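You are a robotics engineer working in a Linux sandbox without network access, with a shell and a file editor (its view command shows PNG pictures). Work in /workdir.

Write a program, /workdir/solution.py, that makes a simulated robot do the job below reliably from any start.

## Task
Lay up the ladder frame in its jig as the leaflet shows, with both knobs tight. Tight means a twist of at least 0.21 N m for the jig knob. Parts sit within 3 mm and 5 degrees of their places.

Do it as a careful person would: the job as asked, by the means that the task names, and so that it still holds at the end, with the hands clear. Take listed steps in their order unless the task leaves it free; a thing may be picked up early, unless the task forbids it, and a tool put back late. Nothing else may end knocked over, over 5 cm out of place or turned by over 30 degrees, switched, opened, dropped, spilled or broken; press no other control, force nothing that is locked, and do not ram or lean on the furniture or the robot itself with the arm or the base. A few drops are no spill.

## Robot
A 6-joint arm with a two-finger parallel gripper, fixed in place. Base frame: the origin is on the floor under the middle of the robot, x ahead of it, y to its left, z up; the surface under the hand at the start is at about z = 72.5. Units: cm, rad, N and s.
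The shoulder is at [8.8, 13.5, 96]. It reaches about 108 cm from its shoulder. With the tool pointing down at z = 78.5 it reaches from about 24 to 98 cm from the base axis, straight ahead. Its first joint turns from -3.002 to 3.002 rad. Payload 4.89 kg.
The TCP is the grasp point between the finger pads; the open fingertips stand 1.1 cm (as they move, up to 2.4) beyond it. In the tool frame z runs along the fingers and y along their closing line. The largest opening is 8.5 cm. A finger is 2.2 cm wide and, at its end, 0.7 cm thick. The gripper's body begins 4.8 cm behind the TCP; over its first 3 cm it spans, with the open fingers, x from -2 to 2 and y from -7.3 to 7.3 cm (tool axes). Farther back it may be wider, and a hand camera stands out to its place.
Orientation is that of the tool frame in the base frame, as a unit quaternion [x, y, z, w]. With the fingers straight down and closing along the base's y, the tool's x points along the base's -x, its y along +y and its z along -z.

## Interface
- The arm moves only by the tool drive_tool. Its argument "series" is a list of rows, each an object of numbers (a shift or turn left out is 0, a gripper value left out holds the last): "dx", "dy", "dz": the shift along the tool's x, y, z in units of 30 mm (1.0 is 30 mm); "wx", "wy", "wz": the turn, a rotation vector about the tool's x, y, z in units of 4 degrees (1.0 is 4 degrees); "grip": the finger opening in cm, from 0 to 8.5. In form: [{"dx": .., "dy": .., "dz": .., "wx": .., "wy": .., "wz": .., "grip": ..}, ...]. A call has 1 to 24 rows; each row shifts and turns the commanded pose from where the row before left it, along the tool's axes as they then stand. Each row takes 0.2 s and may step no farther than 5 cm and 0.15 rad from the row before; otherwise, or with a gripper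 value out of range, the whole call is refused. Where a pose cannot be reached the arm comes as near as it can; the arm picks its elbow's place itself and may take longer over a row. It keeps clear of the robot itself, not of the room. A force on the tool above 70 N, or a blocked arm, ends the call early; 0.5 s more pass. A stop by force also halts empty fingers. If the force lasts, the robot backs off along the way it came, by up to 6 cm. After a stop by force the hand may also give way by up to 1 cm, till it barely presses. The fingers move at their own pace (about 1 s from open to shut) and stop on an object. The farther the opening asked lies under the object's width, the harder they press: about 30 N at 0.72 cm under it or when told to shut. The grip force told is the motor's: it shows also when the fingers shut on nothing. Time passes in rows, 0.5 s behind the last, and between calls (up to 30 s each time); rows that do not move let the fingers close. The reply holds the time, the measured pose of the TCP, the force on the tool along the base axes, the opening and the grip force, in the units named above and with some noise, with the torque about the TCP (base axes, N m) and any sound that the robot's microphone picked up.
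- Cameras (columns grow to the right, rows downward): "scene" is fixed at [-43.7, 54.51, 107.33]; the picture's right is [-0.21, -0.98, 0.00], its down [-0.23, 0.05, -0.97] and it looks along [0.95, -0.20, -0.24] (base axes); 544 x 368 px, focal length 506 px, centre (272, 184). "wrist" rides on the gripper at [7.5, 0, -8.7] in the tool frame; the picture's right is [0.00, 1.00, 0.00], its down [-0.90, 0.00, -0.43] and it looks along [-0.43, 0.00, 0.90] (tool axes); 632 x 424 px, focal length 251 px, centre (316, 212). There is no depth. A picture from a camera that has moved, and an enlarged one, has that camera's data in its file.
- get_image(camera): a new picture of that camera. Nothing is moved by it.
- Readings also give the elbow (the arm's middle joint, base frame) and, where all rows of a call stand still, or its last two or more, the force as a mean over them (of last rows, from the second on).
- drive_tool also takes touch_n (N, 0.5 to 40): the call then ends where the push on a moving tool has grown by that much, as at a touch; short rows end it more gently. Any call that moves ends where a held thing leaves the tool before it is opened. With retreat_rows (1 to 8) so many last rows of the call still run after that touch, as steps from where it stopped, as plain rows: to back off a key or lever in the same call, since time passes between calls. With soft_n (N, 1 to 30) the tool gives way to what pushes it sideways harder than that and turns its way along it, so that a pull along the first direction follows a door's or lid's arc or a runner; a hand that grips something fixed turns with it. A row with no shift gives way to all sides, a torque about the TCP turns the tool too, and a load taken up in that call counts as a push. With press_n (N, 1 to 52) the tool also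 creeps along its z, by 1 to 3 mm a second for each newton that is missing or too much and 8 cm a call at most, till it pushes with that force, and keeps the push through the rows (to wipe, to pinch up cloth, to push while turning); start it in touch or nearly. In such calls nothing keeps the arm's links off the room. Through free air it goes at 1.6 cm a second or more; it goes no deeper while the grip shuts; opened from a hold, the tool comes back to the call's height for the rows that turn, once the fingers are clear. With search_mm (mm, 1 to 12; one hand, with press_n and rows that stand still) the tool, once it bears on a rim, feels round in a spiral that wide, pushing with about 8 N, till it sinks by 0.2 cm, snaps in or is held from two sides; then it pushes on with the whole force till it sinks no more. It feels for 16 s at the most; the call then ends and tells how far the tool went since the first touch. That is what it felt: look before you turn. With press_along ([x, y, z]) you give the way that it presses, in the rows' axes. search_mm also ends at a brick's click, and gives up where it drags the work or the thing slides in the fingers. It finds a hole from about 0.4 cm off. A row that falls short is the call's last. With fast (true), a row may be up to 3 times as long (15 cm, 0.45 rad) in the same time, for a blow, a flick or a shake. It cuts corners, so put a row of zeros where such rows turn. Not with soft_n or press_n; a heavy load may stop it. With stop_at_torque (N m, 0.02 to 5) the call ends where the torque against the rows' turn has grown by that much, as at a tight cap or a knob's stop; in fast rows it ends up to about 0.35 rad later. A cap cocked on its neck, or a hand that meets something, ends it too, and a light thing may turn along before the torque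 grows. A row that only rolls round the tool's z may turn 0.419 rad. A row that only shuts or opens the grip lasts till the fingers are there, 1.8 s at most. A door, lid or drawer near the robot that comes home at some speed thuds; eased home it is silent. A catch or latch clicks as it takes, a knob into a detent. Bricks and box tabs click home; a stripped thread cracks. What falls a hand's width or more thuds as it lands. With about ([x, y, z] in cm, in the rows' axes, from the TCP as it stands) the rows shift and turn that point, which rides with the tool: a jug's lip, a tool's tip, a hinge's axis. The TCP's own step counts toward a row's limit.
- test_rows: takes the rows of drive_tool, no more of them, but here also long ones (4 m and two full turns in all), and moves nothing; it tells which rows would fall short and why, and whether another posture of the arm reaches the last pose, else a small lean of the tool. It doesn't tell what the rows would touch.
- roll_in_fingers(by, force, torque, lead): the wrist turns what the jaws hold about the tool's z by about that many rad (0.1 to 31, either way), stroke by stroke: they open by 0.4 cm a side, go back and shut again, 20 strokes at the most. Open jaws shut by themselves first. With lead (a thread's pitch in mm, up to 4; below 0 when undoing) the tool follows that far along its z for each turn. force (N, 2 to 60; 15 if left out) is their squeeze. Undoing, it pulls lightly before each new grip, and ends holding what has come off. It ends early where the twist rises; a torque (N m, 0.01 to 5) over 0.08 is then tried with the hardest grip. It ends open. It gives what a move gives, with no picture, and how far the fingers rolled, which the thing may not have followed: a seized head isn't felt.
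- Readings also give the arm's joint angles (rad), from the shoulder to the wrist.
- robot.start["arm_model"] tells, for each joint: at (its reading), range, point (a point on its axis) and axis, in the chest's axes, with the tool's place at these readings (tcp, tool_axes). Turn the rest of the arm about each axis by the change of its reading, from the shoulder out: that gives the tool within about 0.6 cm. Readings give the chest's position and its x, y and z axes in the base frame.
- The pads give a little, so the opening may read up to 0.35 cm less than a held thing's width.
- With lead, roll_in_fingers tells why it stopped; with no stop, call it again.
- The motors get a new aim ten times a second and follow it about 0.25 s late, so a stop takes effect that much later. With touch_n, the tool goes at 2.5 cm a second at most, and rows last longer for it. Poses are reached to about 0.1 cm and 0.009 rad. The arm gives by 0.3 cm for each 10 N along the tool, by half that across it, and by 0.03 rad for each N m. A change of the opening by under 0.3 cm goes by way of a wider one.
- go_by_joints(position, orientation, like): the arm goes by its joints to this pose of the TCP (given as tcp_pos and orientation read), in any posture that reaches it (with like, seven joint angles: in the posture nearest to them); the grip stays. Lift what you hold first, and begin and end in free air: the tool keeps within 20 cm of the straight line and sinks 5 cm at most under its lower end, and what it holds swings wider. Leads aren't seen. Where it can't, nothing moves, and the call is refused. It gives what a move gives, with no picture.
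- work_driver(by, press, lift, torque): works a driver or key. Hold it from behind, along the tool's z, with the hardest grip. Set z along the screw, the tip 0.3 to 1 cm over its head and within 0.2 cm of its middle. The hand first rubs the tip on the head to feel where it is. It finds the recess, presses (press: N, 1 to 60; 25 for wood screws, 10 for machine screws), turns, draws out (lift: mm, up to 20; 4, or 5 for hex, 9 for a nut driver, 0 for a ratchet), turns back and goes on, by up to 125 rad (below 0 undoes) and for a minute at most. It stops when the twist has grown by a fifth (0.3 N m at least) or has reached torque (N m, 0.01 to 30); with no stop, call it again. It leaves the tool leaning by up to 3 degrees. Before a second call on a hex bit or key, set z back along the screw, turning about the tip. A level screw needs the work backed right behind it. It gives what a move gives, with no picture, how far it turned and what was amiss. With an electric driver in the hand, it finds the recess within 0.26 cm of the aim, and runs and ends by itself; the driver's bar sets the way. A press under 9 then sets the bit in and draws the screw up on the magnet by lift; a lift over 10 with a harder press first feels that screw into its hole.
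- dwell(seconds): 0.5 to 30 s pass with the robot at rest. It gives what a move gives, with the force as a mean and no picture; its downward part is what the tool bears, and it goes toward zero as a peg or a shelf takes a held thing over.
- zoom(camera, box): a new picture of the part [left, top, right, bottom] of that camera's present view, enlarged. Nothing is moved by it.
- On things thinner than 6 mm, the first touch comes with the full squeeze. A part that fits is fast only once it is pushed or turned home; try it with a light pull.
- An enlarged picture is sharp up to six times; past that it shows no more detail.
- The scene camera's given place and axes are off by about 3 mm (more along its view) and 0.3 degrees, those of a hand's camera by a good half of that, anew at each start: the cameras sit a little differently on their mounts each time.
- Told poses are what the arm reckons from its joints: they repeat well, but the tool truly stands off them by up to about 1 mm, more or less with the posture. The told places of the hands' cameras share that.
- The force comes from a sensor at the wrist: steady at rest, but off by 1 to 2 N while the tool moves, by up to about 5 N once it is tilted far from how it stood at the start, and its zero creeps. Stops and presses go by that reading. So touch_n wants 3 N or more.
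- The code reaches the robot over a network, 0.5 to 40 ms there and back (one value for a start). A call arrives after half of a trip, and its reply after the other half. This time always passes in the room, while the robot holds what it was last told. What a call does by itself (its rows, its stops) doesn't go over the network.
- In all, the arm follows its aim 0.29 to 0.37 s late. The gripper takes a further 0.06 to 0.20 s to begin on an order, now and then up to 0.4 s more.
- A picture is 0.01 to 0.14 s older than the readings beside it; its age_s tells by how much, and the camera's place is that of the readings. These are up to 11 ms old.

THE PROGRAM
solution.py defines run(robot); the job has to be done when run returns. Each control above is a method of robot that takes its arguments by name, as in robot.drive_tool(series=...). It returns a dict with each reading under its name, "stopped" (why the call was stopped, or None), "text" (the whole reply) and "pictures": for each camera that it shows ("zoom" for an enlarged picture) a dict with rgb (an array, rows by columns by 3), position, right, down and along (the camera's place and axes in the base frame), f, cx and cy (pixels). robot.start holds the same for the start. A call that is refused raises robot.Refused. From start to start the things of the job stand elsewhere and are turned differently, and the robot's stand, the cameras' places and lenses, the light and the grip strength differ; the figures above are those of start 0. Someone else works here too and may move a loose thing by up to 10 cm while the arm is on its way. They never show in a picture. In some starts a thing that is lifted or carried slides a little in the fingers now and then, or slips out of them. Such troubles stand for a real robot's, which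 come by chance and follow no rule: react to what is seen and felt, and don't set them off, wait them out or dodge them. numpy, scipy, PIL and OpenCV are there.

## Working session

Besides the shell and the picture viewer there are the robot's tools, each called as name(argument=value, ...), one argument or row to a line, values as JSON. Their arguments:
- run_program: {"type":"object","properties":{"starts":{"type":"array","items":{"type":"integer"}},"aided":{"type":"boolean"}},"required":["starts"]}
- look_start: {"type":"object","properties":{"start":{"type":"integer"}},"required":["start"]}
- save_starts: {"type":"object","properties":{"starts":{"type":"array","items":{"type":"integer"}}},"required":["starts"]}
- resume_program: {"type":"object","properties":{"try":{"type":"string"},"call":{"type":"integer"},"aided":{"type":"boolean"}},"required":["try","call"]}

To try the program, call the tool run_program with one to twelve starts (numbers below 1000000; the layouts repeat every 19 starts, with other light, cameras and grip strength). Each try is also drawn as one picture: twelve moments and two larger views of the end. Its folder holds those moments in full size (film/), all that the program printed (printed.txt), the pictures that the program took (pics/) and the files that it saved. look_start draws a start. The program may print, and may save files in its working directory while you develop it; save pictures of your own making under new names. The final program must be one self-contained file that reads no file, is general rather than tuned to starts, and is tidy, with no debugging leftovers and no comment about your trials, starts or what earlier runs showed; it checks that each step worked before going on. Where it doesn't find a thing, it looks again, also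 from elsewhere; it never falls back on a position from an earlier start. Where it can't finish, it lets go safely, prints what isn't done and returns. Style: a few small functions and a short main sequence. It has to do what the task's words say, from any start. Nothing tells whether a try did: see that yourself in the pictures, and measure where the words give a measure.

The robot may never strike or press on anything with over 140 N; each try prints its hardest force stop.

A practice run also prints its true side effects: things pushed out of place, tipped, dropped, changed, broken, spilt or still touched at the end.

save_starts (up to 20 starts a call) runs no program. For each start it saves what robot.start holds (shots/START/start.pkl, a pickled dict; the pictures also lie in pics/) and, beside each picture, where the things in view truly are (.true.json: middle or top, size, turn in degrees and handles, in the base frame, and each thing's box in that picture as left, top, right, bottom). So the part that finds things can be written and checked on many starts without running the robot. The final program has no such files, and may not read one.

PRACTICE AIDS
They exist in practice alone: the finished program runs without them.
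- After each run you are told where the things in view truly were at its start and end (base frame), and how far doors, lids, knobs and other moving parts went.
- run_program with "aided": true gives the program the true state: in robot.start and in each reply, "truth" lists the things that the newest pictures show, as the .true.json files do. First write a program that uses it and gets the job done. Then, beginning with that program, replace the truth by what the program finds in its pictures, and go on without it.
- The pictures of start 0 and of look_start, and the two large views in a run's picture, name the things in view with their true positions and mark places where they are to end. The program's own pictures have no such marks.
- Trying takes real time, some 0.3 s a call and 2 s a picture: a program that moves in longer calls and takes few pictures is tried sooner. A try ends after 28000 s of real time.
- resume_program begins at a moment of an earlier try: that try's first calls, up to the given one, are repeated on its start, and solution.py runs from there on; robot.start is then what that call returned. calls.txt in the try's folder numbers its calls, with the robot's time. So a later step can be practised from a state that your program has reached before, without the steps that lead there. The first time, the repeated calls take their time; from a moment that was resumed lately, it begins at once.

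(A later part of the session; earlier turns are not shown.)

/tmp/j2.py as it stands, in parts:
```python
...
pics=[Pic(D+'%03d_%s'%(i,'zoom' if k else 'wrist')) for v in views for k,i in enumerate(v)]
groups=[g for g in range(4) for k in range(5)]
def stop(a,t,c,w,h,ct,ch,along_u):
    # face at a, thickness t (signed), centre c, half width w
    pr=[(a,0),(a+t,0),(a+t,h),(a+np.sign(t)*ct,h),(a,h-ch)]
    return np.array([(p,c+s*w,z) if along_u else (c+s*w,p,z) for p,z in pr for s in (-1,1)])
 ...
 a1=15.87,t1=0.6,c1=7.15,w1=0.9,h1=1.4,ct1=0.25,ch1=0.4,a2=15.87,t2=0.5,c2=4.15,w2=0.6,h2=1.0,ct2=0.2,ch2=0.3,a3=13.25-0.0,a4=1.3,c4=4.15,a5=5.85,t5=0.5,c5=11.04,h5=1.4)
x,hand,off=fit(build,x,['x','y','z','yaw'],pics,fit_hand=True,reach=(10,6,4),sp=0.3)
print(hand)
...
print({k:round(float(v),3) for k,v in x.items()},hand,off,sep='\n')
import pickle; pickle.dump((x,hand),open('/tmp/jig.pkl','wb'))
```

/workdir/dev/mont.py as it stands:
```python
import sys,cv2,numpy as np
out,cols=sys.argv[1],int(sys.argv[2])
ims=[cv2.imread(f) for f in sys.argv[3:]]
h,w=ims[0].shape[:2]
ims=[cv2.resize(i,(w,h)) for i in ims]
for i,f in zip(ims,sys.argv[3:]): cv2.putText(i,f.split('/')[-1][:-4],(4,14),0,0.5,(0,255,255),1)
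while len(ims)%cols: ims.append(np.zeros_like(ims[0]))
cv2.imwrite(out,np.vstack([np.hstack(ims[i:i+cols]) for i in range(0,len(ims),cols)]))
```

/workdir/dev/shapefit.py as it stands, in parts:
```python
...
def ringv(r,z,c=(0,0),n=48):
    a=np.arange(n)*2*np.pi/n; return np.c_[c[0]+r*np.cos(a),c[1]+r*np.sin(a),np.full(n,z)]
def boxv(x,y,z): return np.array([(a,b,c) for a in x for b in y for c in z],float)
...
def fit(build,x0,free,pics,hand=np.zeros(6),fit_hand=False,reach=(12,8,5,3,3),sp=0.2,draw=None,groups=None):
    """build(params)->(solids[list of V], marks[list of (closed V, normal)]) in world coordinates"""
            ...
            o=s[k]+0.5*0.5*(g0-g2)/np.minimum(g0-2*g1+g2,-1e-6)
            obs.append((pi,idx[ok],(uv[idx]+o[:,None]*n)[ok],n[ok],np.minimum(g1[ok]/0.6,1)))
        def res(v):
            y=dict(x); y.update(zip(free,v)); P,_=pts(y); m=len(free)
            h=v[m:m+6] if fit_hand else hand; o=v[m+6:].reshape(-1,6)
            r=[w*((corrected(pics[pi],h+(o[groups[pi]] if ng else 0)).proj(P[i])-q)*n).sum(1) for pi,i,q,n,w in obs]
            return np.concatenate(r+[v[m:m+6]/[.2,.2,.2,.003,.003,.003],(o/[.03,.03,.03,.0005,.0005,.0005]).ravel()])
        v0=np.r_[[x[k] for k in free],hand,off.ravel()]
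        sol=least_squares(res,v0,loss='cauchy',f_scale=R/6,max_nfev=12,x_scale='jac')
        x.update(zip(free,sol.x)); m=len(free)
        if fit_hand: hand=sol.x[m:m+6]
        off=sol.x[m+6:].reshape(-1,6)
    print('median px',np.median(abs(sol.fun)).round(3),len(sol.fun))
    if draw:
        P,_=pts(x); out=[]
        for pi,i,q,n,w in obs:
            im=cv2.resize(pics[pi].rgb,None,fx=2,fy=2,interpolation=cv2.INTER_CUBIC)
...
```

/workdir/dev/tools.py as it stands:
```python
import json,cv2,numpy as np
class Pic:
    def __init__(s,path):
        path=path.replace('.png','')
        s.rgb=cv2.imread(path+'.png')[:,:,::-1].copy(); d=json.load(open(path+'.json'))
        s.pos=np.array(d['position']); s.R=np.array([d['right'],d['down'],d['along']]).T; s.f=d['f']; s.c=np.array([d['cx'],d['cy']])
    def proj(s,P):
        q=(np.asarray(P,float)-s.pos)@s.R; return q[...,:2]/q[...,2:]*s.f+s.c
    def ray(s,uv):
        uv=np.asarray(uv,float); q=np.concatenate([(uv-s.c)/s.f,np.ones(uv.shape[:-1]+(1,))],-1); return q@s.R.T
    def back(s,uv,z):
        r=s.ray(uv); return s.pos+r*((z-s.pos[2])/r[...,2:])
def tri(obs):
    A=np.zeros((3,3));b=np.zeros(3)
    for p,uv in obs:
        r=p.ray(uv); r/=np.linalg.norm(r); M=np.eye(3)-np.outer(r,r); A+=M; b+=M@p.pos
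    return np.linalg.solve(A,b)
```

```bash
cd /workdir; cut -c1-200 runs/007_start0/printed.txt | head -26; cd dev; python3 - <<'EOF'
from tools import *
import glob
np.set_printoptions(precision=3,suppress=True,linewidth=150)
fs=sorted(glob.glob('../runs/007_start0/pics/*zoom.png'))
ps=[Pic(f) for f in fs]
cv2.imwrite('/tmp/a.png',ps[0].rgb[:,:,::-1])
g0=cv2.cvtColor(ps[0].rgb,cv2.COLOR_RGB2GRAY).astype(np.float32)
for p in ps:
    g=cv2.cvtColor(p.rgb,cv2.COLOR_RGB2GRAY).astype(np.float32)
    W=np.eye(2,3,dtype=np.float32)
    cc,W=cv2.findTransformECC(g0,g,W,cv2.MOTION_EUCLIDEAN)
    uv=W@[316,212,1]; X0=ps[0].back([316,212],76)
    print('seen move',(X0-ps[0].back(uv,76))[:2],' told-cam residual',(p.back(uv,76)-X0)[:2])
EOF
```

```text
start tcp [44.97 21.08 88.  ] camtcp [45.028 21.04  87.967] rot [ 0.  0. -0.] [0.188, 0.073, 0.0, 2.229, 2.3, 1.571, 0.188] [8.92, 1.3, 138.41] [37.53 21.04 96.67]
+.03 tcp [44.97 21.07 87.99] camtcp [45.015 21.031 87.963] rot [ 0.334 -0.894 -0.097] [0.188, 0.073, 0.0, 2.231, 2.302, 1.571, 0.188] [8.92, 1.3, 138.41] [37.51 21.03 96.66]
+.03 tcp [44.87 21.08 87.98] camtcp [44.902 21.075 87.961] rot [ 0.476 -0.58   0.157] [0.19, 0.072, 0.0, 2.232, 2.302, 1.571, 0.19] [8.82, 1.31, 138.4] [37.4  21.07 96.66]
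+.03 tcp [44.87 21.08 87.98] camtcp [44.9   21.074 87.96 ] rot [ 0.381 -0.357  0.136] [0.19, 0.072, 0.0, 2.232, 2.302, 1.571, 0.188] [8.82, 1.31, 138.4] [37.4  21.07 96.66]
+.03 tcp [44.87 21.08 87.98] camtcp [44.9   21.075 87.96 ] rot [ 0.476 -0.356  0.157] [0.19, 0.072, 0.0, 2.232, 2.302, 1.571, 0.188] [8.82, 1.31, 138.4] [37.4  21.07 96.66]
+.03 tcp [44.88 21.08 87.98] camtcp [44.91  21.075 87.96 ] rot [ 0.476 -0.356  0.157] [0.19, 0.072, 0.0, 2.232, 2.302, 1.571, 0.188] [8.82, 1.31, 138.4] [37.41 21.07 96.66]
+.03 tcp [44.78 21.12 87.95] camtcp [44.811 21.084 87.98 ] rot [ 0.374 -0.447 -0.005] [0.19, 0.07, 0.0, 2.234, 2.302, 1.571, 0.19] [8.81, 1.21, 138.41] [37.31 21.08 96.68]
-.03 tcp [44.78 21.12 87.95] camtcp [44.82  21.084 87.98 ] rot [ 0.374 -0.357 -0.005] [0.19, 0.07, 0.0, 2.234, 2.302, 1.571, 0.19] [8.81, 1.21, 138.41] [37.32 21.08 96.68]
-.03 tcp [44.86 21.11 87.97] camtcp [44.912 21.051 87.971] rot [ 0.305 -0.58  -0.193] [0.19, 0.072, 0.0, 2.232, 2.302, 1.571, 0.188] [8.79, 1.3, 138.41] [37.41 21.05 96.67]
-.03 tcp [44.86 21.11 87.97] camtcp [44.903 21.051 87.973] rot [ 0.305 -0.713 -0.193] [0.19, 0.072, 0.0, 2.232, 2.302, 1.571, 0.188] [8.79, 1.3, 138.41] [37.4  21.05 96.67]
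-.03 tcp [44.85 21.11 87.97] camtcp [44.903 21.051 87.973] rot [ 0.305 -0.713 -0.193] [0.19, 0.072, 0.0, 2.232, 2.302, 1.571, 0.188] [8.79, 1.3, 138.41] [37.4  21.05 96.67]
-.03 tcp [44.86 21.11 87.97] camtcp [44.903 21.05  87.973] rot [ 0.21  -0.713 -0.214] [0.19, 0.072, 0.0, 2.232, 2.302, 1.571, 0.188] [8.79, 1.3, 138.41] [37.4  21.05 96.67]
-.03 tcp [44.99 21.06 87.96] camtcp [44.99 21.04 87.96] rot [ 0.188 -0.357 -0.169] [0.188, 0.073, 0.0, 2.231, 2.302, 1.571, 0.188] [8.91, 1.3, 138.4] [37.49 21.04 96.66]
updown tcp [44.99 21.08 88.02] camtcp [45.021 21.05  88.025] rot [3.328 2.955 0.175] [0.187, 0.072, 0.0, 2.227, 2.295, 1.567, 0.187] [8.91, 1.3, 138.4] [37.55 21.02 96.75]
updown tcp [44.96 21.1  88.  ] camtcp [45.    21.07  87.975] rot [ 3.587  3.067 -0.089] [0.187, 0.073, 0.0, 2.229, 2.297, 1.567, 0.187] [8.91, 1.3, 138.4] [37.53 21.04 96.7 ]
updown tcp [44.92 21.12 88.04] camtcp [44.949 21.1   88.014] rot [ 3.537  3.157 -0.09 ] [0.187, 0.072, 0.0, 2.229, 2.297, 1.567, 0.187] [8.91, 1.3, 138.4] [37.48 21.07 96.74]
updown tcp [44.95 21.12 88.02] camtcp [44.981 21.092 87.996] rot [ 3.611  2.934 -0.023] [0.187, 0.073, 0.0, 2.229, 2.297, 1.567, 0.187] [8.91, 1.3, 138.4] [37.51 21.06 96.72]
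side tcp [44.94 21.12 88.02] camtcp [44.969 21.072 88.002] rot [ 4.887  2.062 -0.058] [0.187, 0.072, 0.0, 2.231, 2.299, 1.566, 0.185] [8.91, 1.3, 138.4] [37.49 21.03 96.72]
side tcp [44.96 21.09 88.02] camtcp [44.986 21.043 88.019] rot [ 2.072  2.417 -0.591] [0.187, 0.073, 0.0, 2.229, 2.297, 1.569, 0.188] [8.91, 1.3, 138.4] [37.51 21.03 96.74]
side tcp [44.95 21.08 88.02] camtcp [44.988 21.035 88.001] rot [4.913 2.195 0.32 ] [0.185, 0.072, 0.0, 2.231, 2.299, 1.566, 0.185] [8.91, 1.3, 138.4] [37.51 20.99 96.72]
side tcp [44.97 21.03 88.01] camtcp [45.014 20.985 88.018] rot [ 2.305  2.598 -0.739] [0.187, 0.072, 0.0, 2.229, 2.297, 1.569, 0.187] [8.91, 1.3, 138.4] [37.54 20.97 96.74]
roll tcp [44.97 21.03 88.01] camtcp [45.014 20.985 88.018] rot [ 3.371  2.598 -0.61 ] [0.185, 0.072, 0.0, 2.229, 2.297, 1.567, 0.185] [8.91, 1.3, 138.4] [37.54 20.96 96.74]
roll tcp [44.97 21.03 88.01] camtcp [45.014 20.979 88.018] rot [ 3.385  2.598 -1.341] [0.185, 0.072, 0.0, 2.229, 2.297, 1.567, 0.187] [8.91, 1.3, 138.4] [37.54 20.96 96.74]
roll tcp [44.97 21.03 88.01] camtcp [45.014 20.982 88.017] rot [ 3.504  2.641 -1.153] [0.185, 0.072, 0.0, 2.229, 2.297, 1.567, 0.187] [8.91, 1.3, 138.4] [37.54 20.96 96.74]
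roll tcp [44.97 21.03 88.01] camtcp [44.994 21.008 87.997] rot [3.469 2.642 2.319] [0.185, 0.072, 0.0, 2.229, 2.297, 1.567, 0.183] [8.91, 1.3, 138.4] [37.52 20.96 96.72]
{'stopped': None, 'text': "time_s: 29.1\ntcp_pos: [44.97, 21.03, 88.01]\norientation: [-0.002, 1.0, 0.002, -0.002]\nforce: [0.4, -0.2, 0.5]\nmoment: [0.03, 0.06, 0.01]\nfinger_gap: 8.51\ngrasp_force: 
seen move [-0.  0.]  told-cam residual [ 0. -0.]
seen move [ 0.015 -0.009]  told-cam residual [-0.017  0.005]
seen move [-0.075  0.022]  told-cam residual [-0.044  0.017]
seen move [-0.076  0.019]  told-cam residual [-0.047  0.019]
seen move [-0.076  0.019]  told-cam residual [-0.047  0.02 ]
seen move [-0.074  0.02 ]  told-cam residual [-0.039  0.02 ]
seen move [-0.167  0.051]  told-cam residual [-0.043 -0.002]
seen move [-0.165  0.049]  told-cam residual [-0.037  0.   ]
seen move [-0.075  0.019]  told-cam residual [-0.033 -0.003]
seen move [-0.075  0.023]  told-cam residual [-0.04  -0.006]
seen move [-0.075  0.022]  told-cam residual [-0.04  -0.005]
seen move [-0.076  0.021]  told-cam residual [-0.04  -0.007]
seen move [ 0.016 -0.006]  told-cam residual [-0.049  0.01 ]
seen move [-0.009  0.054]  told-cam residual [-0.029 -0.004]
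seen move [-0.034  0.062]  told-cam residual [-0.028  0.012]
seen move [-0.071  0.083]  told-cam residual [-0.042  0.021]
seen move [-0.045  0.076]  told-cam residual [-0.034  0.019]
seen move [-0.051  0.091]  told-cam residual [-0.03 -0.  ]
seen move [-0.036  0.027]  told-cam residual [-0.031  0.005]
seen move [-0.043  0.058]  told-cam residual [-0.02  -0.005]
seen move [-0.022 -0.002]  told-cam residual [-0.019 -0.021]
seen move [-0.019  0.008]  told-cam residual [-0.022 -0.019]
seen move [-0.02   0.016]  told-cam residual [-0.021 -0.027]
seen move [-0.022  0.023]  told-cam residual [-0.02  -0.031]
seen move [-0.025  0.   ]  told-cam residual [-0.038 -0.005]
```

```bash
cd /workdir/dev; python3 - <<'EOF'
s=open('/tmp/j2.py').read()
s=s.replace("groups=[g for g in range(4) for k in range(5)]","""groups=[g for g in range(4) for k in range(5)]
D2='/workdir/runs/006_start0/pics/'
for g,v in enumerate([[5,6,7,8],[13,14,15,16],[21,22,23,24],[28,29,30,31],[37,38,39,40],[44,45,46,47],[56,58,59,60]]):
    pics+=[Pic(D2+'%03d_zoom'%i) for i in v]; groups+=[4+g]*4""")
s=s.replace("x,hand,off=fit(build,x,['x','y','z','yaw'],pics,fit_hand=True,reach=(10,6,4),sp=0.3)","""import pickle
x,hand=pickle.load(open('/tmp/jig.pkl','rb'))
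for k in x:
    if k not in ('x','y','z','yaw'): x[k]*=0.98
x['z']=76.1; hand[2]=-0.1
x,hand,off=fit(build,x,['x','y','z','yaw'],pics,hand,fit_hand=True,reach=(8,6,4),sp=0.3)""").replace("dump((x,hand),open('/tmp/jig.pkl'","dump((x,hand),open('/tmp/jig2.pkl'")
open('/tmp/j3.py','w').write(s)
EOF
time python3 /tmp/j3.py
```

```text
median px 0.394 16310
[-0.0741 -0.2282 -0.0775 -0.0011 -0.0008 -0.0053]
median px 0.217 16181
{'x': 54.839, 'y': 26.481, 'z': 75.923, 'yaw': -0.783, 'L': 18.468, 'W': 11.985, 'T': 32.733, 'su': 7.4, 'sr': 0.304, 'sh': 5.104, 'sc': 0.002, 'hu': 11.195, 'hv': 9.547, 'hr': 0.625, 'a1': 16.087, 't1': 0.55, 'c1': 7.245, 'w1': 0.891, 'h1': 1.434, 'ct1': 0.097, 'ch1': 0.305, 'a2': 16.069, 't2': 0.485, 'c2': 4.2, 'w2': 0.592, 'h2': 1.183, 'ct2': 0.186, 'ch2': 0.317, 'a3': 13.442, 'a4': 1.31, 'c4': 4.198, 'a5': 5.955, 't5': 0.592, 'c5': 11.198, 'h5': 1.377}
[-0.1018 -0.2201 -0.0557 -0.0018 -0.0006 -0.0054]
[[ 0.0065 -0.0022 -0.0036 -0.0008 -0.     -0.0001]
 [-0.0065 -0.0042 -0.0037  0.0001  0.0023  0.0007]
 [ 0.0103 -0.0045  0.0036  0.0021 -0.0012 -0.0009]
 [-0.017  -0.0021  0.0091 -0.0011 -0.0001 -0.0005]
 [-0.0129  0.0245  0.0017 -0.      0.0002  0.    ]
 [ 0.0044  0.0037  0.0075 -0.0008 -0.0003 -0.0002]
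 [-0.0028  0.0097 -0.029   0.0006  0.001   0.0001]
 [ 0.0178 -0.0239 -0.0143 -0.0004  0.0022  0.0003]
 [-0.0032  0.0247  0.0004  0.0026 -0.0013 -0.0011]
 [-0.0003 -0.0276 -0.0185  0.0017 -0.0012 -0.0008]
 [ 0.0737  0.0363  0.0027  0.0027  0.0005  0.0001]]
real	0m18.007s
user	0m25.216s
sys	0m0.600s
```

```bash
cd /workdir/dev; cat > /tmp/p1.py <<'EOF'
import sys,glob; sys.path.insert(0,'/workdir/dev')
from shapefit import *
import pickle
np.set_printoptions(precision=4,suppress=True,linewidth=150)
xj,hand=pickle.load(open('/tmp/jig2.pkl','rb'))
def P5(*a): return [Pic(glob.glob('/workdir/runs/005_start0/pics/%03d_*.png'%i)[0]) for i in a]
def P6(*a): return [Pic(glob.glob('/workdir/runs/006_start0/pics/%03d_*.png'%i)[0]) for i in a]
def place(g,S,M,tilt=0):
    R=Rot.from_euler('yz',[tilt,g.yaw]).as_matrix(); p=np.array([g.x,g.y,g.z])
    return [V@R.T+p for V in S],[(V@R.T+p,R@np.array(n,float)) for V,n in M]
def lathe(*pr): return np.vstack([ringv(r,z) for r,z in pr])
def show(n,x): print(n,{k:round(float(v),3) for k,v in x.items()})
def pin(x):
    g=type('o',(),x)
    return place(g,[lathe((g.R,-g.H),(g.R,-g.ch),(g.R-g.cr,0)),lathe((g.r,-g.H),(g.r,-g.L+g.c2),(g.r-g.c2,-g.L))],[])
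def bush(x):
    g=type('o',(),x)
    return place(g,[lathe((g.R,-g.H),(g.R,-g.ch),(g.R-g.ch,0)),lathe((g.r,-g.H),(g.r,-g.L+g.c2),(g.r-g.c3,-g.L))],[(ringv(g.hr,0),(0,0,1))],g.tilt)
def tube(x):
    g=type('o',(),x); M=[]
    if g.hr: M=[(ringv(g.hr,0,(s*g.hu,0)),(0,0,1)) for s in ((-1,1) if g.hu else (1,))]
    if g.sl: M=[(np.array([(g.sl,g.sw,0),(-g.sl,g.sw,0),(-g.sl,-g.sw,0),(g.sl,-g.sw,0)]),(0,0,1))]
    return place(g,[boxv((-g.L,g.L),(-g.W,g.W),(-g.H,0))],M)
if __name__=='__main__':
    x,_,_=fit(pin,dict(x=83.1,y=-1.6,z=77.8,yaw=0,R=1,H=3.6,ch=.3,cr=.2,r=.6,L=5.4,c2=.1),['x','y','R','H','ch','cr','r','L'],P5(40),hand,reach=(14,10,8,5,3,3),draw='/tmp/pa'); show('pin',x)
    x,_,_=fit(pin,dict(x=51.2,y=8.3,z=79.0,yaw=0,R=1,H=3.6,ch=.3,cr=.2,r=.6,L=5.4,c2=.1),['x','y','R','H','ch','cr','r'],P5(87),hand,reach=(14,10,8,5,3,3),draw='/tmp/pb'); show('pin',x)
    b=dict(x=79.8,y=27.0,z=76.1,yaw=0,tilt=0,R=1.05,H=1.3,ch=.06,r=.65,L=3.7,c2=.1,c3=.1,hr=.4)
    x,_,_=fit(bush,b,['x','y','R','H','r','L','hr'],P5(49),hand,reach=(14,10,8,5,3,3),draw='/tmp/pc'); show('bush',x)
    b.update(x=58.8-1.83*np.cos(np.radians(-31)),y=0.9-1.83*np.sin(np.radians(-31)),z=73.6,yaw=np.radians(149),tilt=np.radians(82))
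    x,_,_=fit(bush,b,['x','y','yaw'],P5(96,87),hand,reach=(30,20,14,10),draw='/tmp/pd')
    x,_,_=fit(bush,x,['x','y','z','yaw','tilt','R','H','r','L','hr','c2','c3'],P5(96,87),hand,reach=(10,8,5,3,3),draw='/tmp/pd'); show('bush',x)
    t=dict(x=19.2,y=47.2,z=74.9,yaw=np.radians(15),L=5.95,W=1.25,H=2.5,hr=0,hu=0,sl=1.25,sw=.35)
    x,_,_=fit(tube,t,['x','y','yaw','L','W','H','sl','sw'],P5(68),hand,reach=(14,10,8,5,3,3),draw='/tmp/pe'); show('end',x)
    t.update(x=36.8,y=41.7,yaw=np.radians(45),L=16,sl=0,hr=.7,hu=14.4)
    x,_,_=fit(tube,t,['x','y','yaw','L','W','H','hr','hu'],P5(78,4,12,21)+P6(6,8,14,16,21,22,37,38,39,40),hand,reach=(14,10,8,5,3,3),draw='/tmp/pf'); show('rail',x)
    t.update(x=35.5,y=23.4,z=73.6,yaw=np.radians(-47),L=8.8,H=1.2,hr=.45,hu=0)
    x,_,_=fit(tube,t,['x','y','yaw','L','W','H','hr'],P5(78,4,12,29)+P6(5,6,14,21,23,28,30),hand,reach=(10,8,5,3,3),draw='/tmp/pg'); show('clamp',x)
EOF
python3 /tmp/p1.py | grep -v median; python3 - <<'EOF'
import cv2,numpy as np
ims=[cv2.imread(f'/tmp/p{k}0.png') for k in 'abcdef']
cr=[i[150:750,330:930] for i in ims]
cr[3]=ims[3][150:750,300:900]
cv2.imwrite('/tmp/a.png',np.vstack([np.hstack(cr[:3]),np.hstack(cr[3:])]))
EOF
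```

```text
pin {'x': 83.042, 'y': -1.66, 'z': 77.8, 'yaw': 0.0, 'R': 0.987, 'H': 3.597, 'ch': 0.212, 'cr': 0.193, 'r': 0.576, 'L': 5.464, 'c2': 0.1}
pin {'x': 51.229, 'y': 8.252, 'z': 79.0, 'yaw': 0.0, 'R': 0.997, 'H': 3.659, 'ch': 0.233, 'cr': 0.164, 'r': 0.604, 'L': 5.4, 'c2': 0.1}
bush {'x': 79.642, 'y': 26.975, 'z': 76.1, 'yaw': 0.0, 'tilt': 0.0, 'R': 1.049, 'H': 1.257, 'ch': 0.06, 'r': 0.633, 'L': 3.584, 'c2': 0.1, 'c3': 0.1, 'hr': 0.357}
bush {'x': 57.621, 'y': 2.205, 'z': 73.6, 'yaw': 2.266, 'tilt': 1.431, 'R': 1.05, 'H': 1.3, 'ch': 0.06, 'r': 0.65, 'L': 3.7, 'c2': 0.1, 'c3': 0.1, 'hr': 0.4}
end {'x': 19.208, 'y': 47.177, 'z': 74.9, 'yaw': 0.258, 'L': 5.893, 'W': 1.228, 'H': 2.501, 'hr': 0.0, 'hu': 0.0, 'sl': 1.237, 'sw': 0.357}
rail {'x': 36.772, 'y': 41.587, 'z': 74.9, 'yaw': 0.785, 'L': 15.913, 'W': 1.224, 'H': 2.451, 'hr': 0.686, 'hu': 14.21, 'sl': 0.0, 'sw': 0.35}
clamp {'x': 35.5, 'y': 23.4, 'z': 73.6, 'yaw': -0.82, 'L': 8.8, 'W': 1.25, 'H': 1.2, 'hr': 0.45, 'hu': 0.0, 'sl': 0.0, 'sw': 0.35}
```

View /tmp/a.png

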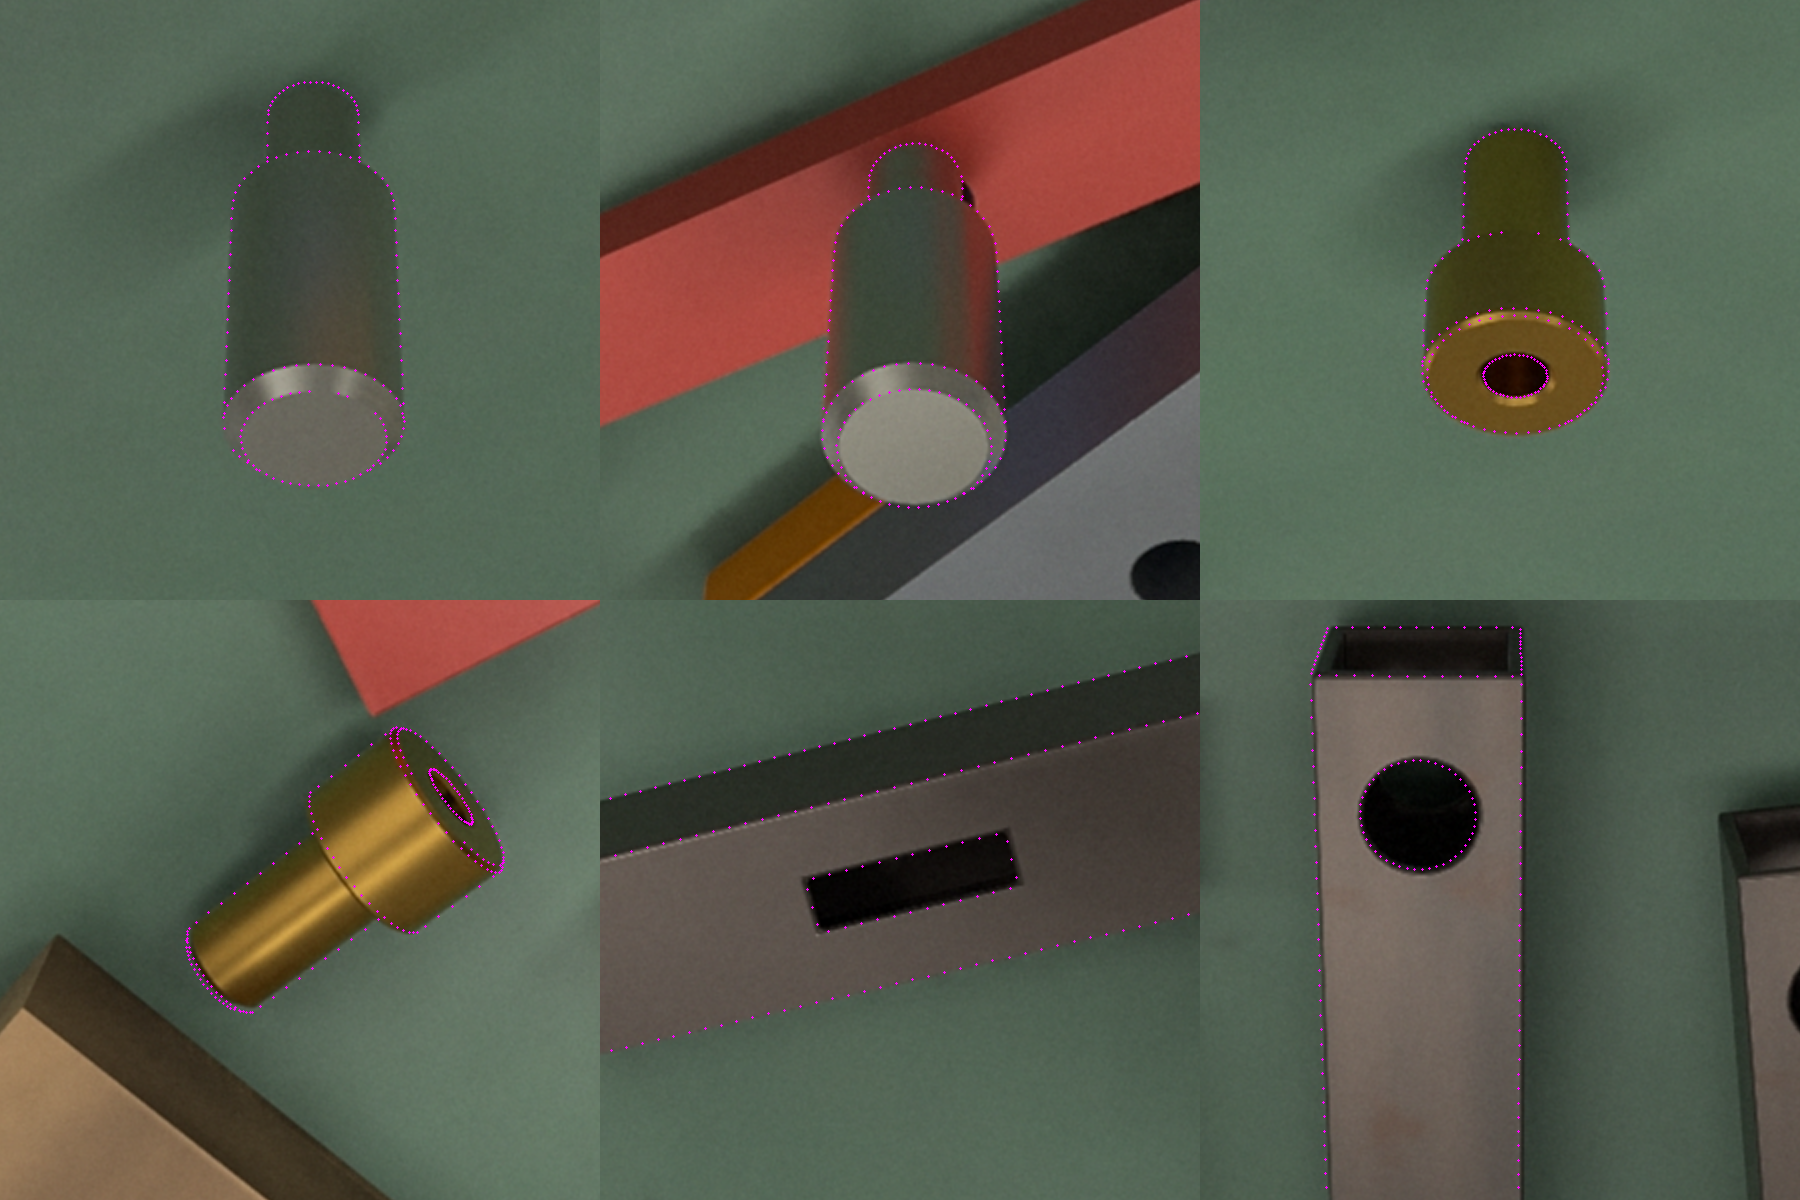

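```bash
cd /workdir/dev; sed -i "s/,max_nfev=12,x_scale='jac')/,max_nfev=25,x_scale=np.r_[[0.1 if k in ('yaw','tilt') else 1 for k in free],np.tile([1,1,1,.03,.03,.03],1+ng)])/" shapefit.py; python3 mont.py /tmp/a.png 2 ../runs/005_start0/pics/{058,105,114}_wrist.png ../runs/006_start0/pics/004_wrist.png; python3 - <<'EOF'
from tools import *
np.set_printoptions(precision=2,suppress=True)
p=Pic('../runs/005_start0/pics/004_wrist')
print(p.back([(18,70),(101,63),(145,291),(75,296)],75.3))
p=Pic('../runs/005_start0/pics/106_zoom'); print(p.back([(398,391)],73.9))
p=Pic('../runs/005_start0/pics/115_zoom'); print(p.back([(229,408)],73.9), p.back([(436,367),(524,331)],74.9))
EOF
```

```text
[[66.78 -8.55 75.3 ]
 [59.59 -2.35 75.3 ]
 [77.97 18.28 75.3 ]
 [85.03 12.17 75.3 ]]
[[97.52  6.17 73.9 ]]
[[ 79.35 -14.44  73.9 ]] [[77.1  -9.06 74.9 ]
 [75.97 -6.96 74.9 ]]
```

View /tmp/a.png

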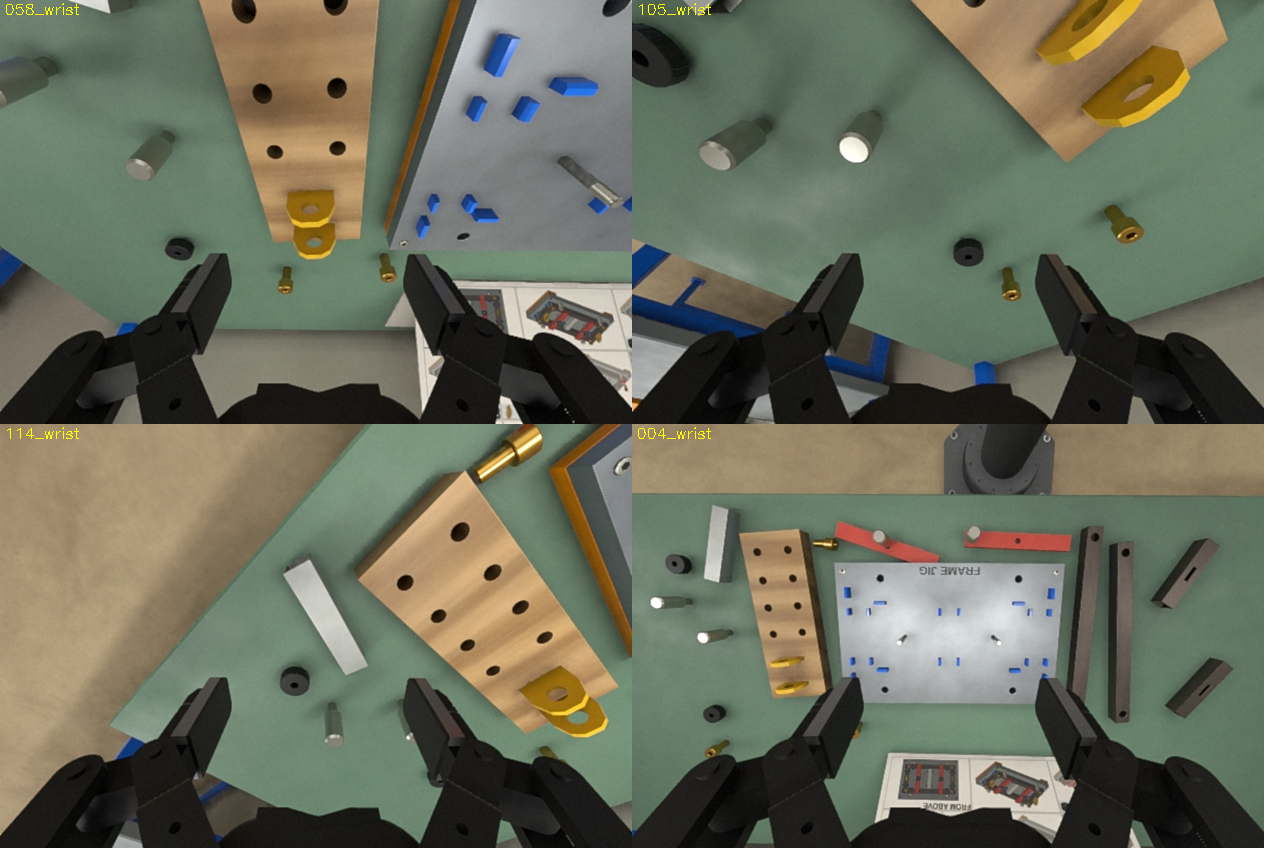

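```bash
cd /workdir/dev; cat > /tmp/p2.py <<'EOF'
exec(open('/tmp/p1.py').read().split("if __name__")[0])
def rack(x):
    g=type('o',(),x)
    M=[(ringv(g.hr,0,(g.u0+i*g.du,s*g.hv)),(0,0,1)) for i in range(4) for s in (-1,1)]
    return place(g,[boxv((-g.L,g.L),(-g.W,g.W),(-g.H,0))],M)
def lug(x):
    g=type('o',(),x)
    pr=[(g.W,-g.H),(g.W,-g.a),(g.b,-g.c),(g.d,0)]
    V=np.array([(s*u,t*g.T,z) for u,z in pr for s in (-1,1) for t in (-1,1)])
    r=ringv(g.hr,0)
    M=[(np.c_[r[:,0],np.full(48,t*g.T),r[:,1]-g.hz],(0,t,0)) for t in (-1,1)]
    return place(g,[V],M)
def knob(x):
    g=type('o',(),x)
    return place(g,[lathe((g.R,-g.H),(g.R,0))],[(ringv(g.hr,0),(0,0,1))])
def stud(x):
    g=type('o',(),x)
    return place(g,[lathe((g.R,-g.H),(g.R,-g.c),(g.r,0))],[])
if __name__=='__main__':
    r=dict(x=72.3,y=4.9,z=75.3,yaw=np.radians(48.5),L=13.8,W=4.7,H=2.9,hr=.65,u0=-11.2,du=4.5,hv=2.2)
    ps=P5(58,114,4,59,96)+P6(5,7,13,15)
    x,_,_=fit(rack,r,['x','y','z','yaw','L','W'],ps,hand,reach=(14,10,8))
    x,_,_=fit(rack,x,list(r),ps,hand,reach=(10,8,5,3,3),draw='/tmp/pa'); show('rack',x)
    l=dict(x=77,y=10.2,z=79.3,yaw=np.radians(-41),W=2.1,H=4.0,a=2.0,b=1.55,c=.6,d=.7,T=.3,hr=.8,hz=2.0)
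    ps=P5(59,105,114,58)+P6(7,15)
    x,_,_=fit(lug,l,['x','y','yaw'],ps,hand,reach=(10,8))
    x,_,_=fit(lug,x,list(l),ps,hand,reach=(10,8,5,3,3),draw='/tmp/pb'); show('lug',x)
    k=dict(x=79.35,y=-14.44,z=73.9,yaw=0,R=1.6,H=1.4,hr=.4)
    x,_,_=fit(knob,k,['x','y','z','R','H','hr'],P5(115,114)+P6(5),hand,reach=(10,8,5,3,3),draw='/tmp/pc'); show('knob',x)
    t=dict(x=76.5-5.95*np.cos(.49),y=-8-5.95*np.sin(.49),z=74.9,yaw=.49,L=5.95,W=1.25,H=2.5,hr=0,hu=0,sl=0,sw=.35)
    x,_,_=fit(tube,t,['x','y','yaw','L','W','H','z'],P5(115,114)+P6(5),hand,reach=(14,10,8,5,3,3),draw='/tmp/pd'); show('cross',x)
    t.update(x=35.5,y=23.4,z=73.6,yaw=np.radians(-47),L=8.8,H=1.2,hr=.45,hu=0)
    x,_,_=fit(tube,t,['x','y','z','yaw','L','W','H','hr'],P5(78,4,12,29)+P6(14,5,6,21,23,28,30),hand,reach=(10,8,5,3,3),draw='/tmp/pe'); show('clamp',x)
    s=dict(x=54.839-7.4*np.cos(-.783),y=26.481-7.4*np.sin(-.783),z=81.2,yaw=0,R=.4,H=5.25,c=.1,r=.3)
    x,_,_=fit(stud,s,['x','y','z','R','H','c','r'],P5(33,8,13,14,24,25),hand,reach=(8,5,3,3),draw='/tmp/pf'); show('stud',x)
EOF
python3 /tmp/p2.py | grep -v median; python3 mont.py /tmp/a.png 2 /tmp/p{a,b,c,d,e,f}0.png; python3 -c "
import cv2; a=cv2.imread('/tmp/a.png'); cv2.imwrite('/tmp/a.png',cv2.resize(a,None,fx=.7,fy=.7,interpolation=cv2.INTER_AREA))"
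```

```text
rack {'x': 72.44, 'y': 4.87, 'z': 75.323, 'yaw': 0.863, 'L': 14.021, 'W': 4.812, 'H': 2.918, 'hr': 0.616, 'u0': -10.951, 'du': 4.496, 'hv': 2.502}
lug {'x': 77.014, 'y': 10.213, 'z': 79.204, 'yaw': -0.707, 'W': 2.091, 'H': 3.942, 'a': 1.885, 'b': 1.511, 'c': 0.513, 'd': 0.733, 'T': 0.304, 'hr': 0.798, 'hz': 1.683}
knob {'x': 79.192, 'y': -14.501, 'z': 73.908, 'yaw': 0.0, 'R': 1.616, 'H': 1.263, 'hr': 0.426}
cross {'x': 71.344, 'y': -10.932, 'z': 74.717, 'yaw': 0.51, 'L': 5.884, 'W': 1.235, 'H': 2.476, 'hr': 0.0, 'hu': 0.0, 'sl': 0.0, 'sw': 0.35}
clamp {'x': 35.587, 'y': 23.24, 'z': 73.617, 'yaw': -0.82, 'L': 8.845, 'W': 1.264, 'H': -0.003, 'hr': 0.431, 'hu': 0.0, 'sl': 0.0, 'sw': 0.35}
stud {'x': 49.574, 'y': 31.682, 'z': 81.039, 'yaw': 0.0, 'R': 0.367, 'H': 4.961, 'c': 0.834, 'r': 0.294}
```

View /tmp/a.png

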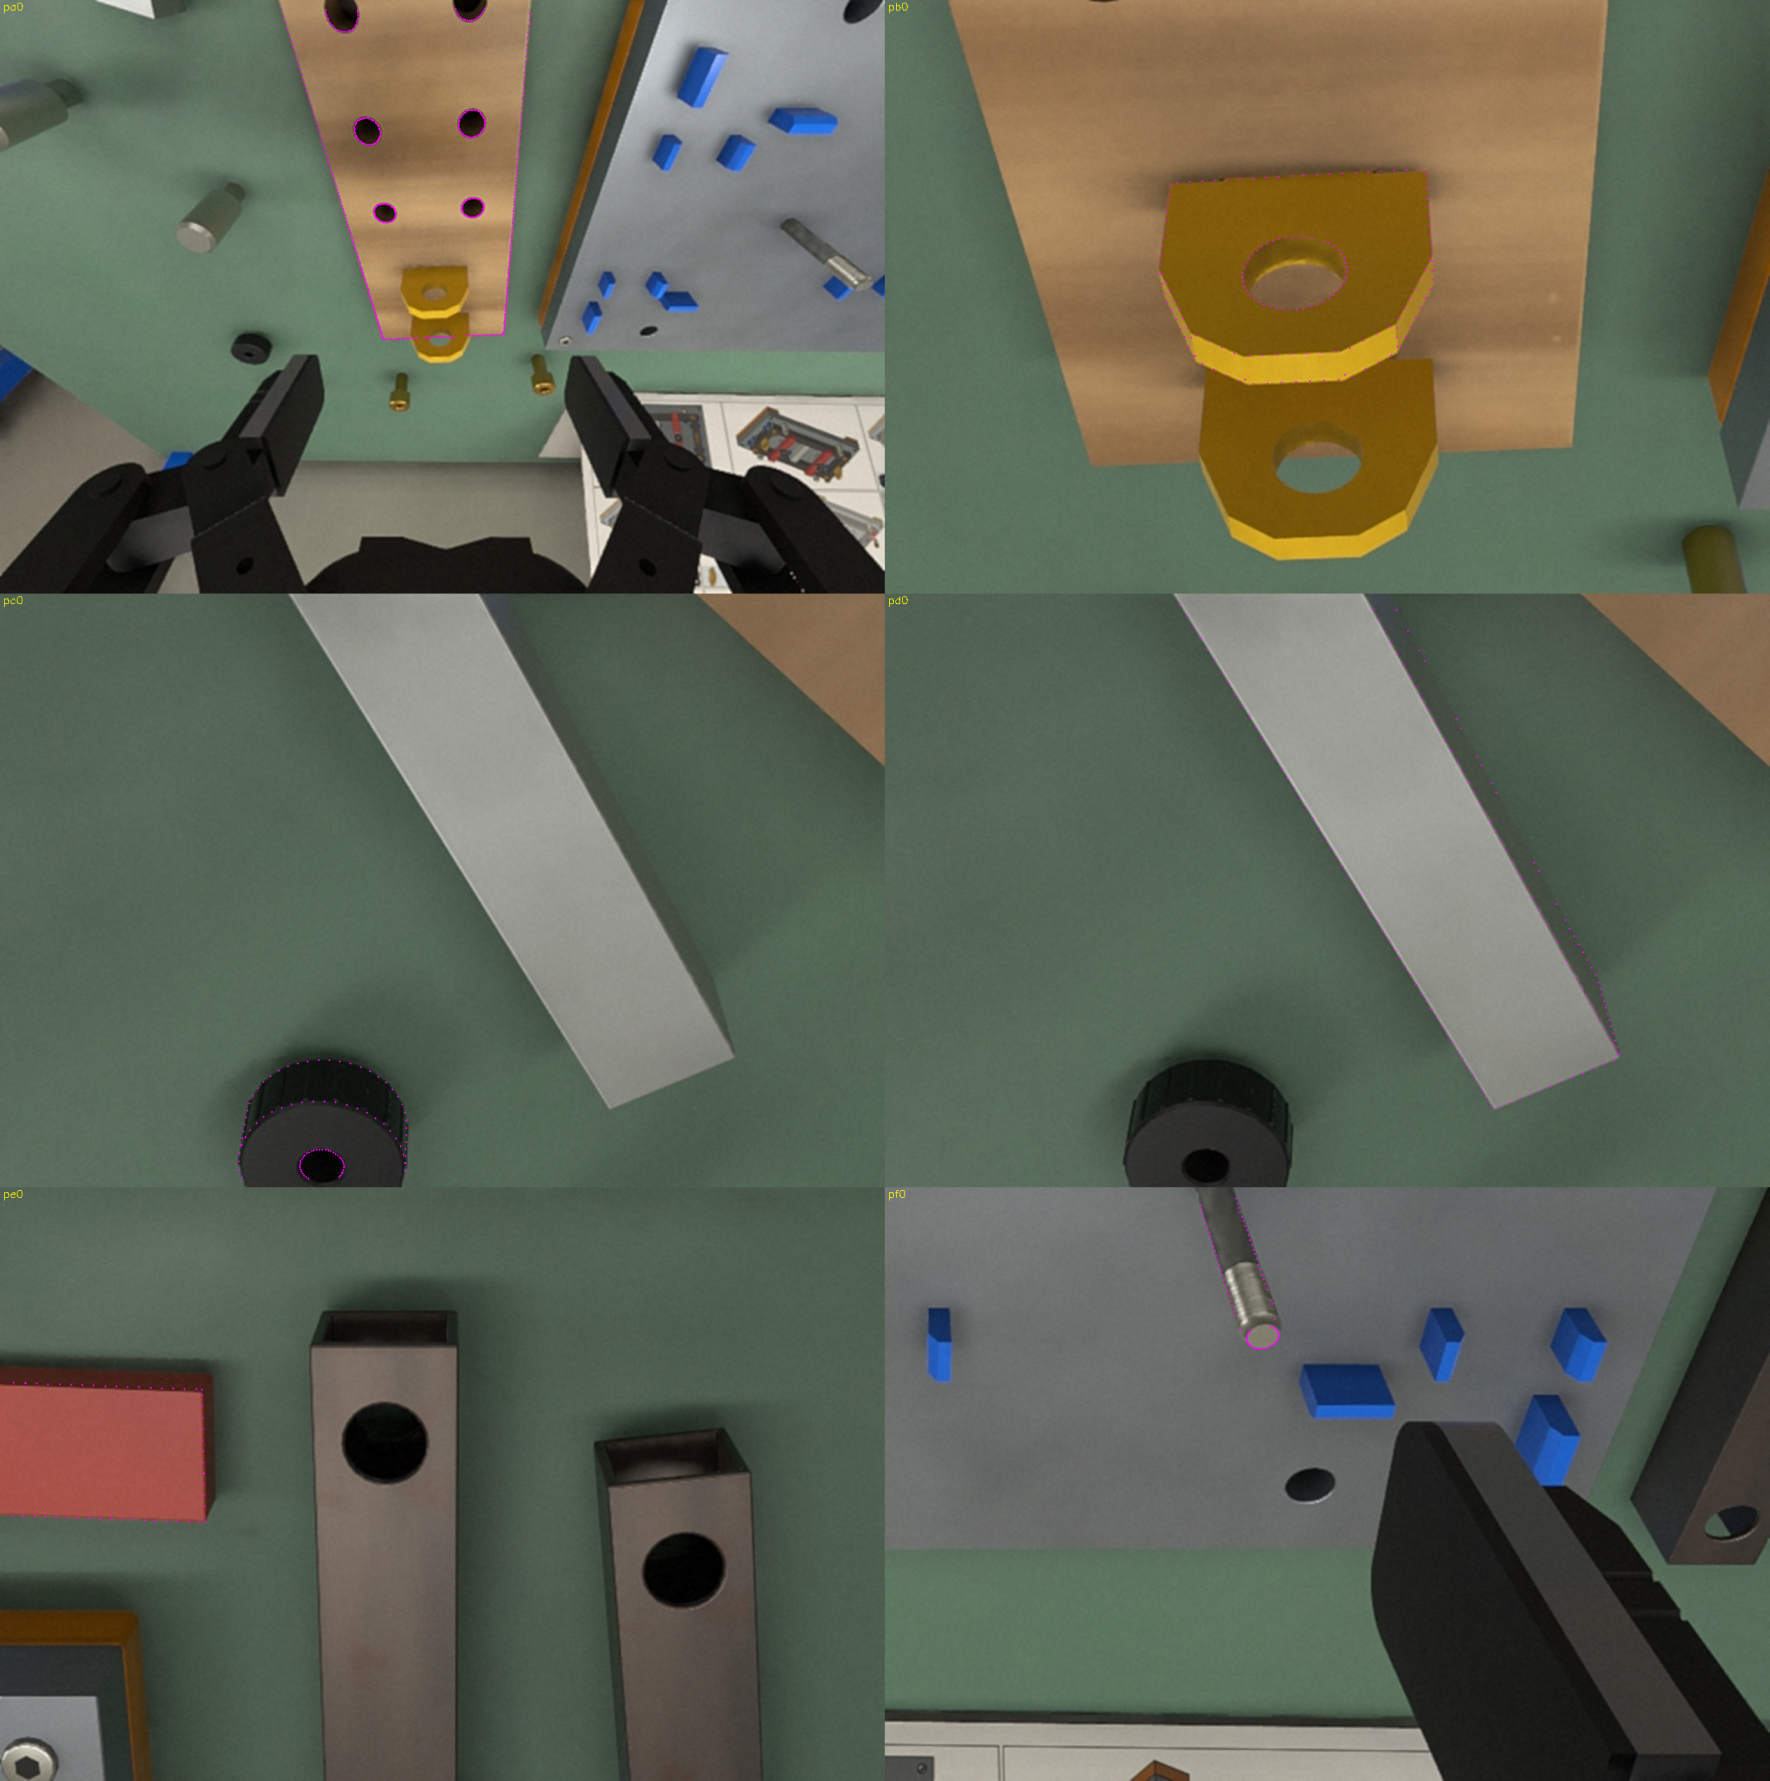

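```bash
mkdir -p /workdir/dev/src; cd /workdir/dev; cat > collect.py <<'EOF'
import cv2, numpy as np
from scipy.spatial.transform import Rotation
TABLE=72.5
def pose(position=(0,0,0),turn=(0,0,0)):
    T=np.eye(4); T[:3,:3]=Rotation.from_rotvec(turn).as_matrix(); T[:3,3]=position; return T
def apply(T,P): return np.asarray(P,float)@T[:3,:3].T+T[:3,3]
def wrap(a): return (a+np.pi)%(2*np.pi)-np.pi
def hand(position,yaw,pitch=0):
    return pose(position,(0,0,yaw))@pose(turn=(0,np.pi-pitch,0))
def posture(T):
    z=T[:3,2]; w=T[:3,3]-24.2*z-[6,0,96]; r=np.hypot(*w[:2]); q1=np.arctan2(w[1],w[0])-np.arcsin(min(1,13.3/r))
    n=np.array([-np.sin(q1),np.cos(q1),0]); back=np.cross(n,z); back/=np.linalg.norm(back)
    D=np.linalg.norm(w+10*back-13.3*n); q7=np.arctan2(-T[:3,1]@back,T[:3,0]@back)
    return D,q1,q7
def swing_twist(T):
    z=T[:3,2]; ax=np.cross([0,0,-1],z); s=np.linalg.norm(ax); sw=ax/max(s,1e-9)*np.arctan2(s,-z[2])
    y=Rotation.from_rotvec(-sw).apply(T[:3,1]); return sw,np.arctan2(-y[0],y[1])
class Arm:
    def __init__(s,robot):
        s.robot=robot; s.note(robot.start); s.aim=s.pose.copy()
    def note(s,r):
        s.reply=r; s.pose=pose(r['tcp_pos'],Rotation.from_quat(r['orientation']).as_rotvec()); return r
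    def move(s,T,step=4.5):
        (s0,y0),(s1,y1)=swing_twist(s.aim),swing_twist(T); (_,a0,b0),(_,a1,b1)=posture(s.aim),posture(T)
        g=a1-a0-(b1-b0); dy=g+wrap(y1-y0-g)
        n=int(max(1,np.ceil(np.linalg.norm(T[:3,3]-s.aim[:3,3])/step),np.ceil(np.hypot(dy,np.linalg.norm(s1-s0))/0.13)))
        way=[pose(s.aim[:3,3]+t*(T[:3,3]-s.aim[:3,3]),s0+t*(s1-s0))@hand((0,0,0),y0+t*dy) for t in np.linspace(0,1,n+1)]
        rows=[]
        for A,B in zip(way,way[1:]):
            D=np.linalg.inv(A)@B; rows.append(dict(zip(('dx','dy','dz','wx','wy','wz'),map(float,np.r_[D[:3,3]/3,Rotation.from_matrix(D[:3,:3]).as_rotvec(degrees=True)/4]))))
        for i in range(0,n,24): s.note(s.robot.drive_tool(series=rows[i:i+24]))
        s.aim=T; print(np.round(s.pose[:3,3]-T[:3,3],2),np.round(posture(T),3),s.reply['joint angles'],s.reply['stopped'])
STOPS=[(su*u,sv*v) for u,v in ((16.35,7.25),(16.3,4.2),(13.2,4.2),(1.55,4.2),(11.2,5.65)) for su in (-1,1) for sv in (-1,1)]
def find_jig(pics):
    S=2; x,y=np.meshgrid(np.arange(-100*S,100*S)/S,np.arange(-100*S,100*S)/S); X=np.dstack([x,y,x*0+TABLE+4.4]); tot=0; cnt=0
    for p in pics:
        q=(X-p['position'])@np.array([p['right'],p['down'],p['along']]).T; uv=(q[...,:2]/np.maximum(q[...,2:],1e-3)*p['f']+[p['cx']-.5,p['cy']-.5]).astype(np.float32)
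        c=p['rgb'].astype(np.float32)+10; blue=np.clip((c[...,2]/c[...,0]-1.5)*2,0,1)
        tot=np.maximum(tot,cv2.remap(cv2.GaussianBlur(blue,(0,0),1),uv[...,0],uv[...,1],cv2.INTER_LINEAR))
    m=cv2.GaussianBlur(tot,(0,0),1.0); m=np.clip(m-cv2.GaussianBlur(tot,(0,0),3),-1,0.2)/0.2; best=(-1,)
    for a in np.radians(np.arange(0,180,2)):
        k=np.zeros((81,81),np.float32); P=np.round(apply(pose(turn=(0,0,a)),np.c_[STOPS,np.zeros(20)])*S).astype(int)+40; k[P[:,1],P[:,0]]=1/20
        sc=cv2.filter2D(m,-1,k); i=np.unravel_index(sc.argmax(),sc.shape)
        best=max(best,(sc[i],x[i],y[i],a))
    return best
CAM=np.array([7.5,0,-8.7])
def run(robot):
    a=Arm(robot)
    p=a.aim[:3,3]; az=np.arctan2(p[1],p[0]); a.move(hand((p[0],p[1],112),0)); pics=[]
    for d in (0,0.6,-0.6):
        a.move(hand((50*np.cos(az+d),50*np.sin(az+d),118),az+d,-0.15))
        pics.append(robot.get_image(camera='wrist')['pictures']['wrist'])
        b=find_jig(pics); print('jig',b)
        if b[0]>0.6: break
    _,x,y,yaw=b
    if -np.sin(yaw)*x+np.cos(yaw)*y<0: yaw-=np.pi
    J=pose((x,y,TABLE),(0,0,yaw)); print('JIG',x,y,yaw)
    for u,v,h,dy in ((0,-6,36,0),(-6,0,26,-1.4),(6,0,26,1.4),(-22,-10,38,0),(-45,-6,38,0),(-45,14,38,0),(-22,10,38,0),(0,8,38,0),(20,10,38,0),(36,12,38,0),(38,-10,38,0),(20,-12,38,0)):
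        for pitch in np.arange(-0.15,0.9,0.05):
            T=hand((0,0,0),yaw+np.pi/2+dy,pitch); T[:3,3]=apply(J,(u,v,h))-T[:3,:3]@CAM
            if posture(T)[0]<79: break
        else: print('no reach',u,v); continue
        a.move(T); print(u,v,pitch)
        robot.get_image(camera='wrist')
        robot.zoom(camera='wrist',box=[158,60,474,272])
EOF
cp collect.py ../solution.py
```

```text
(no output)
```

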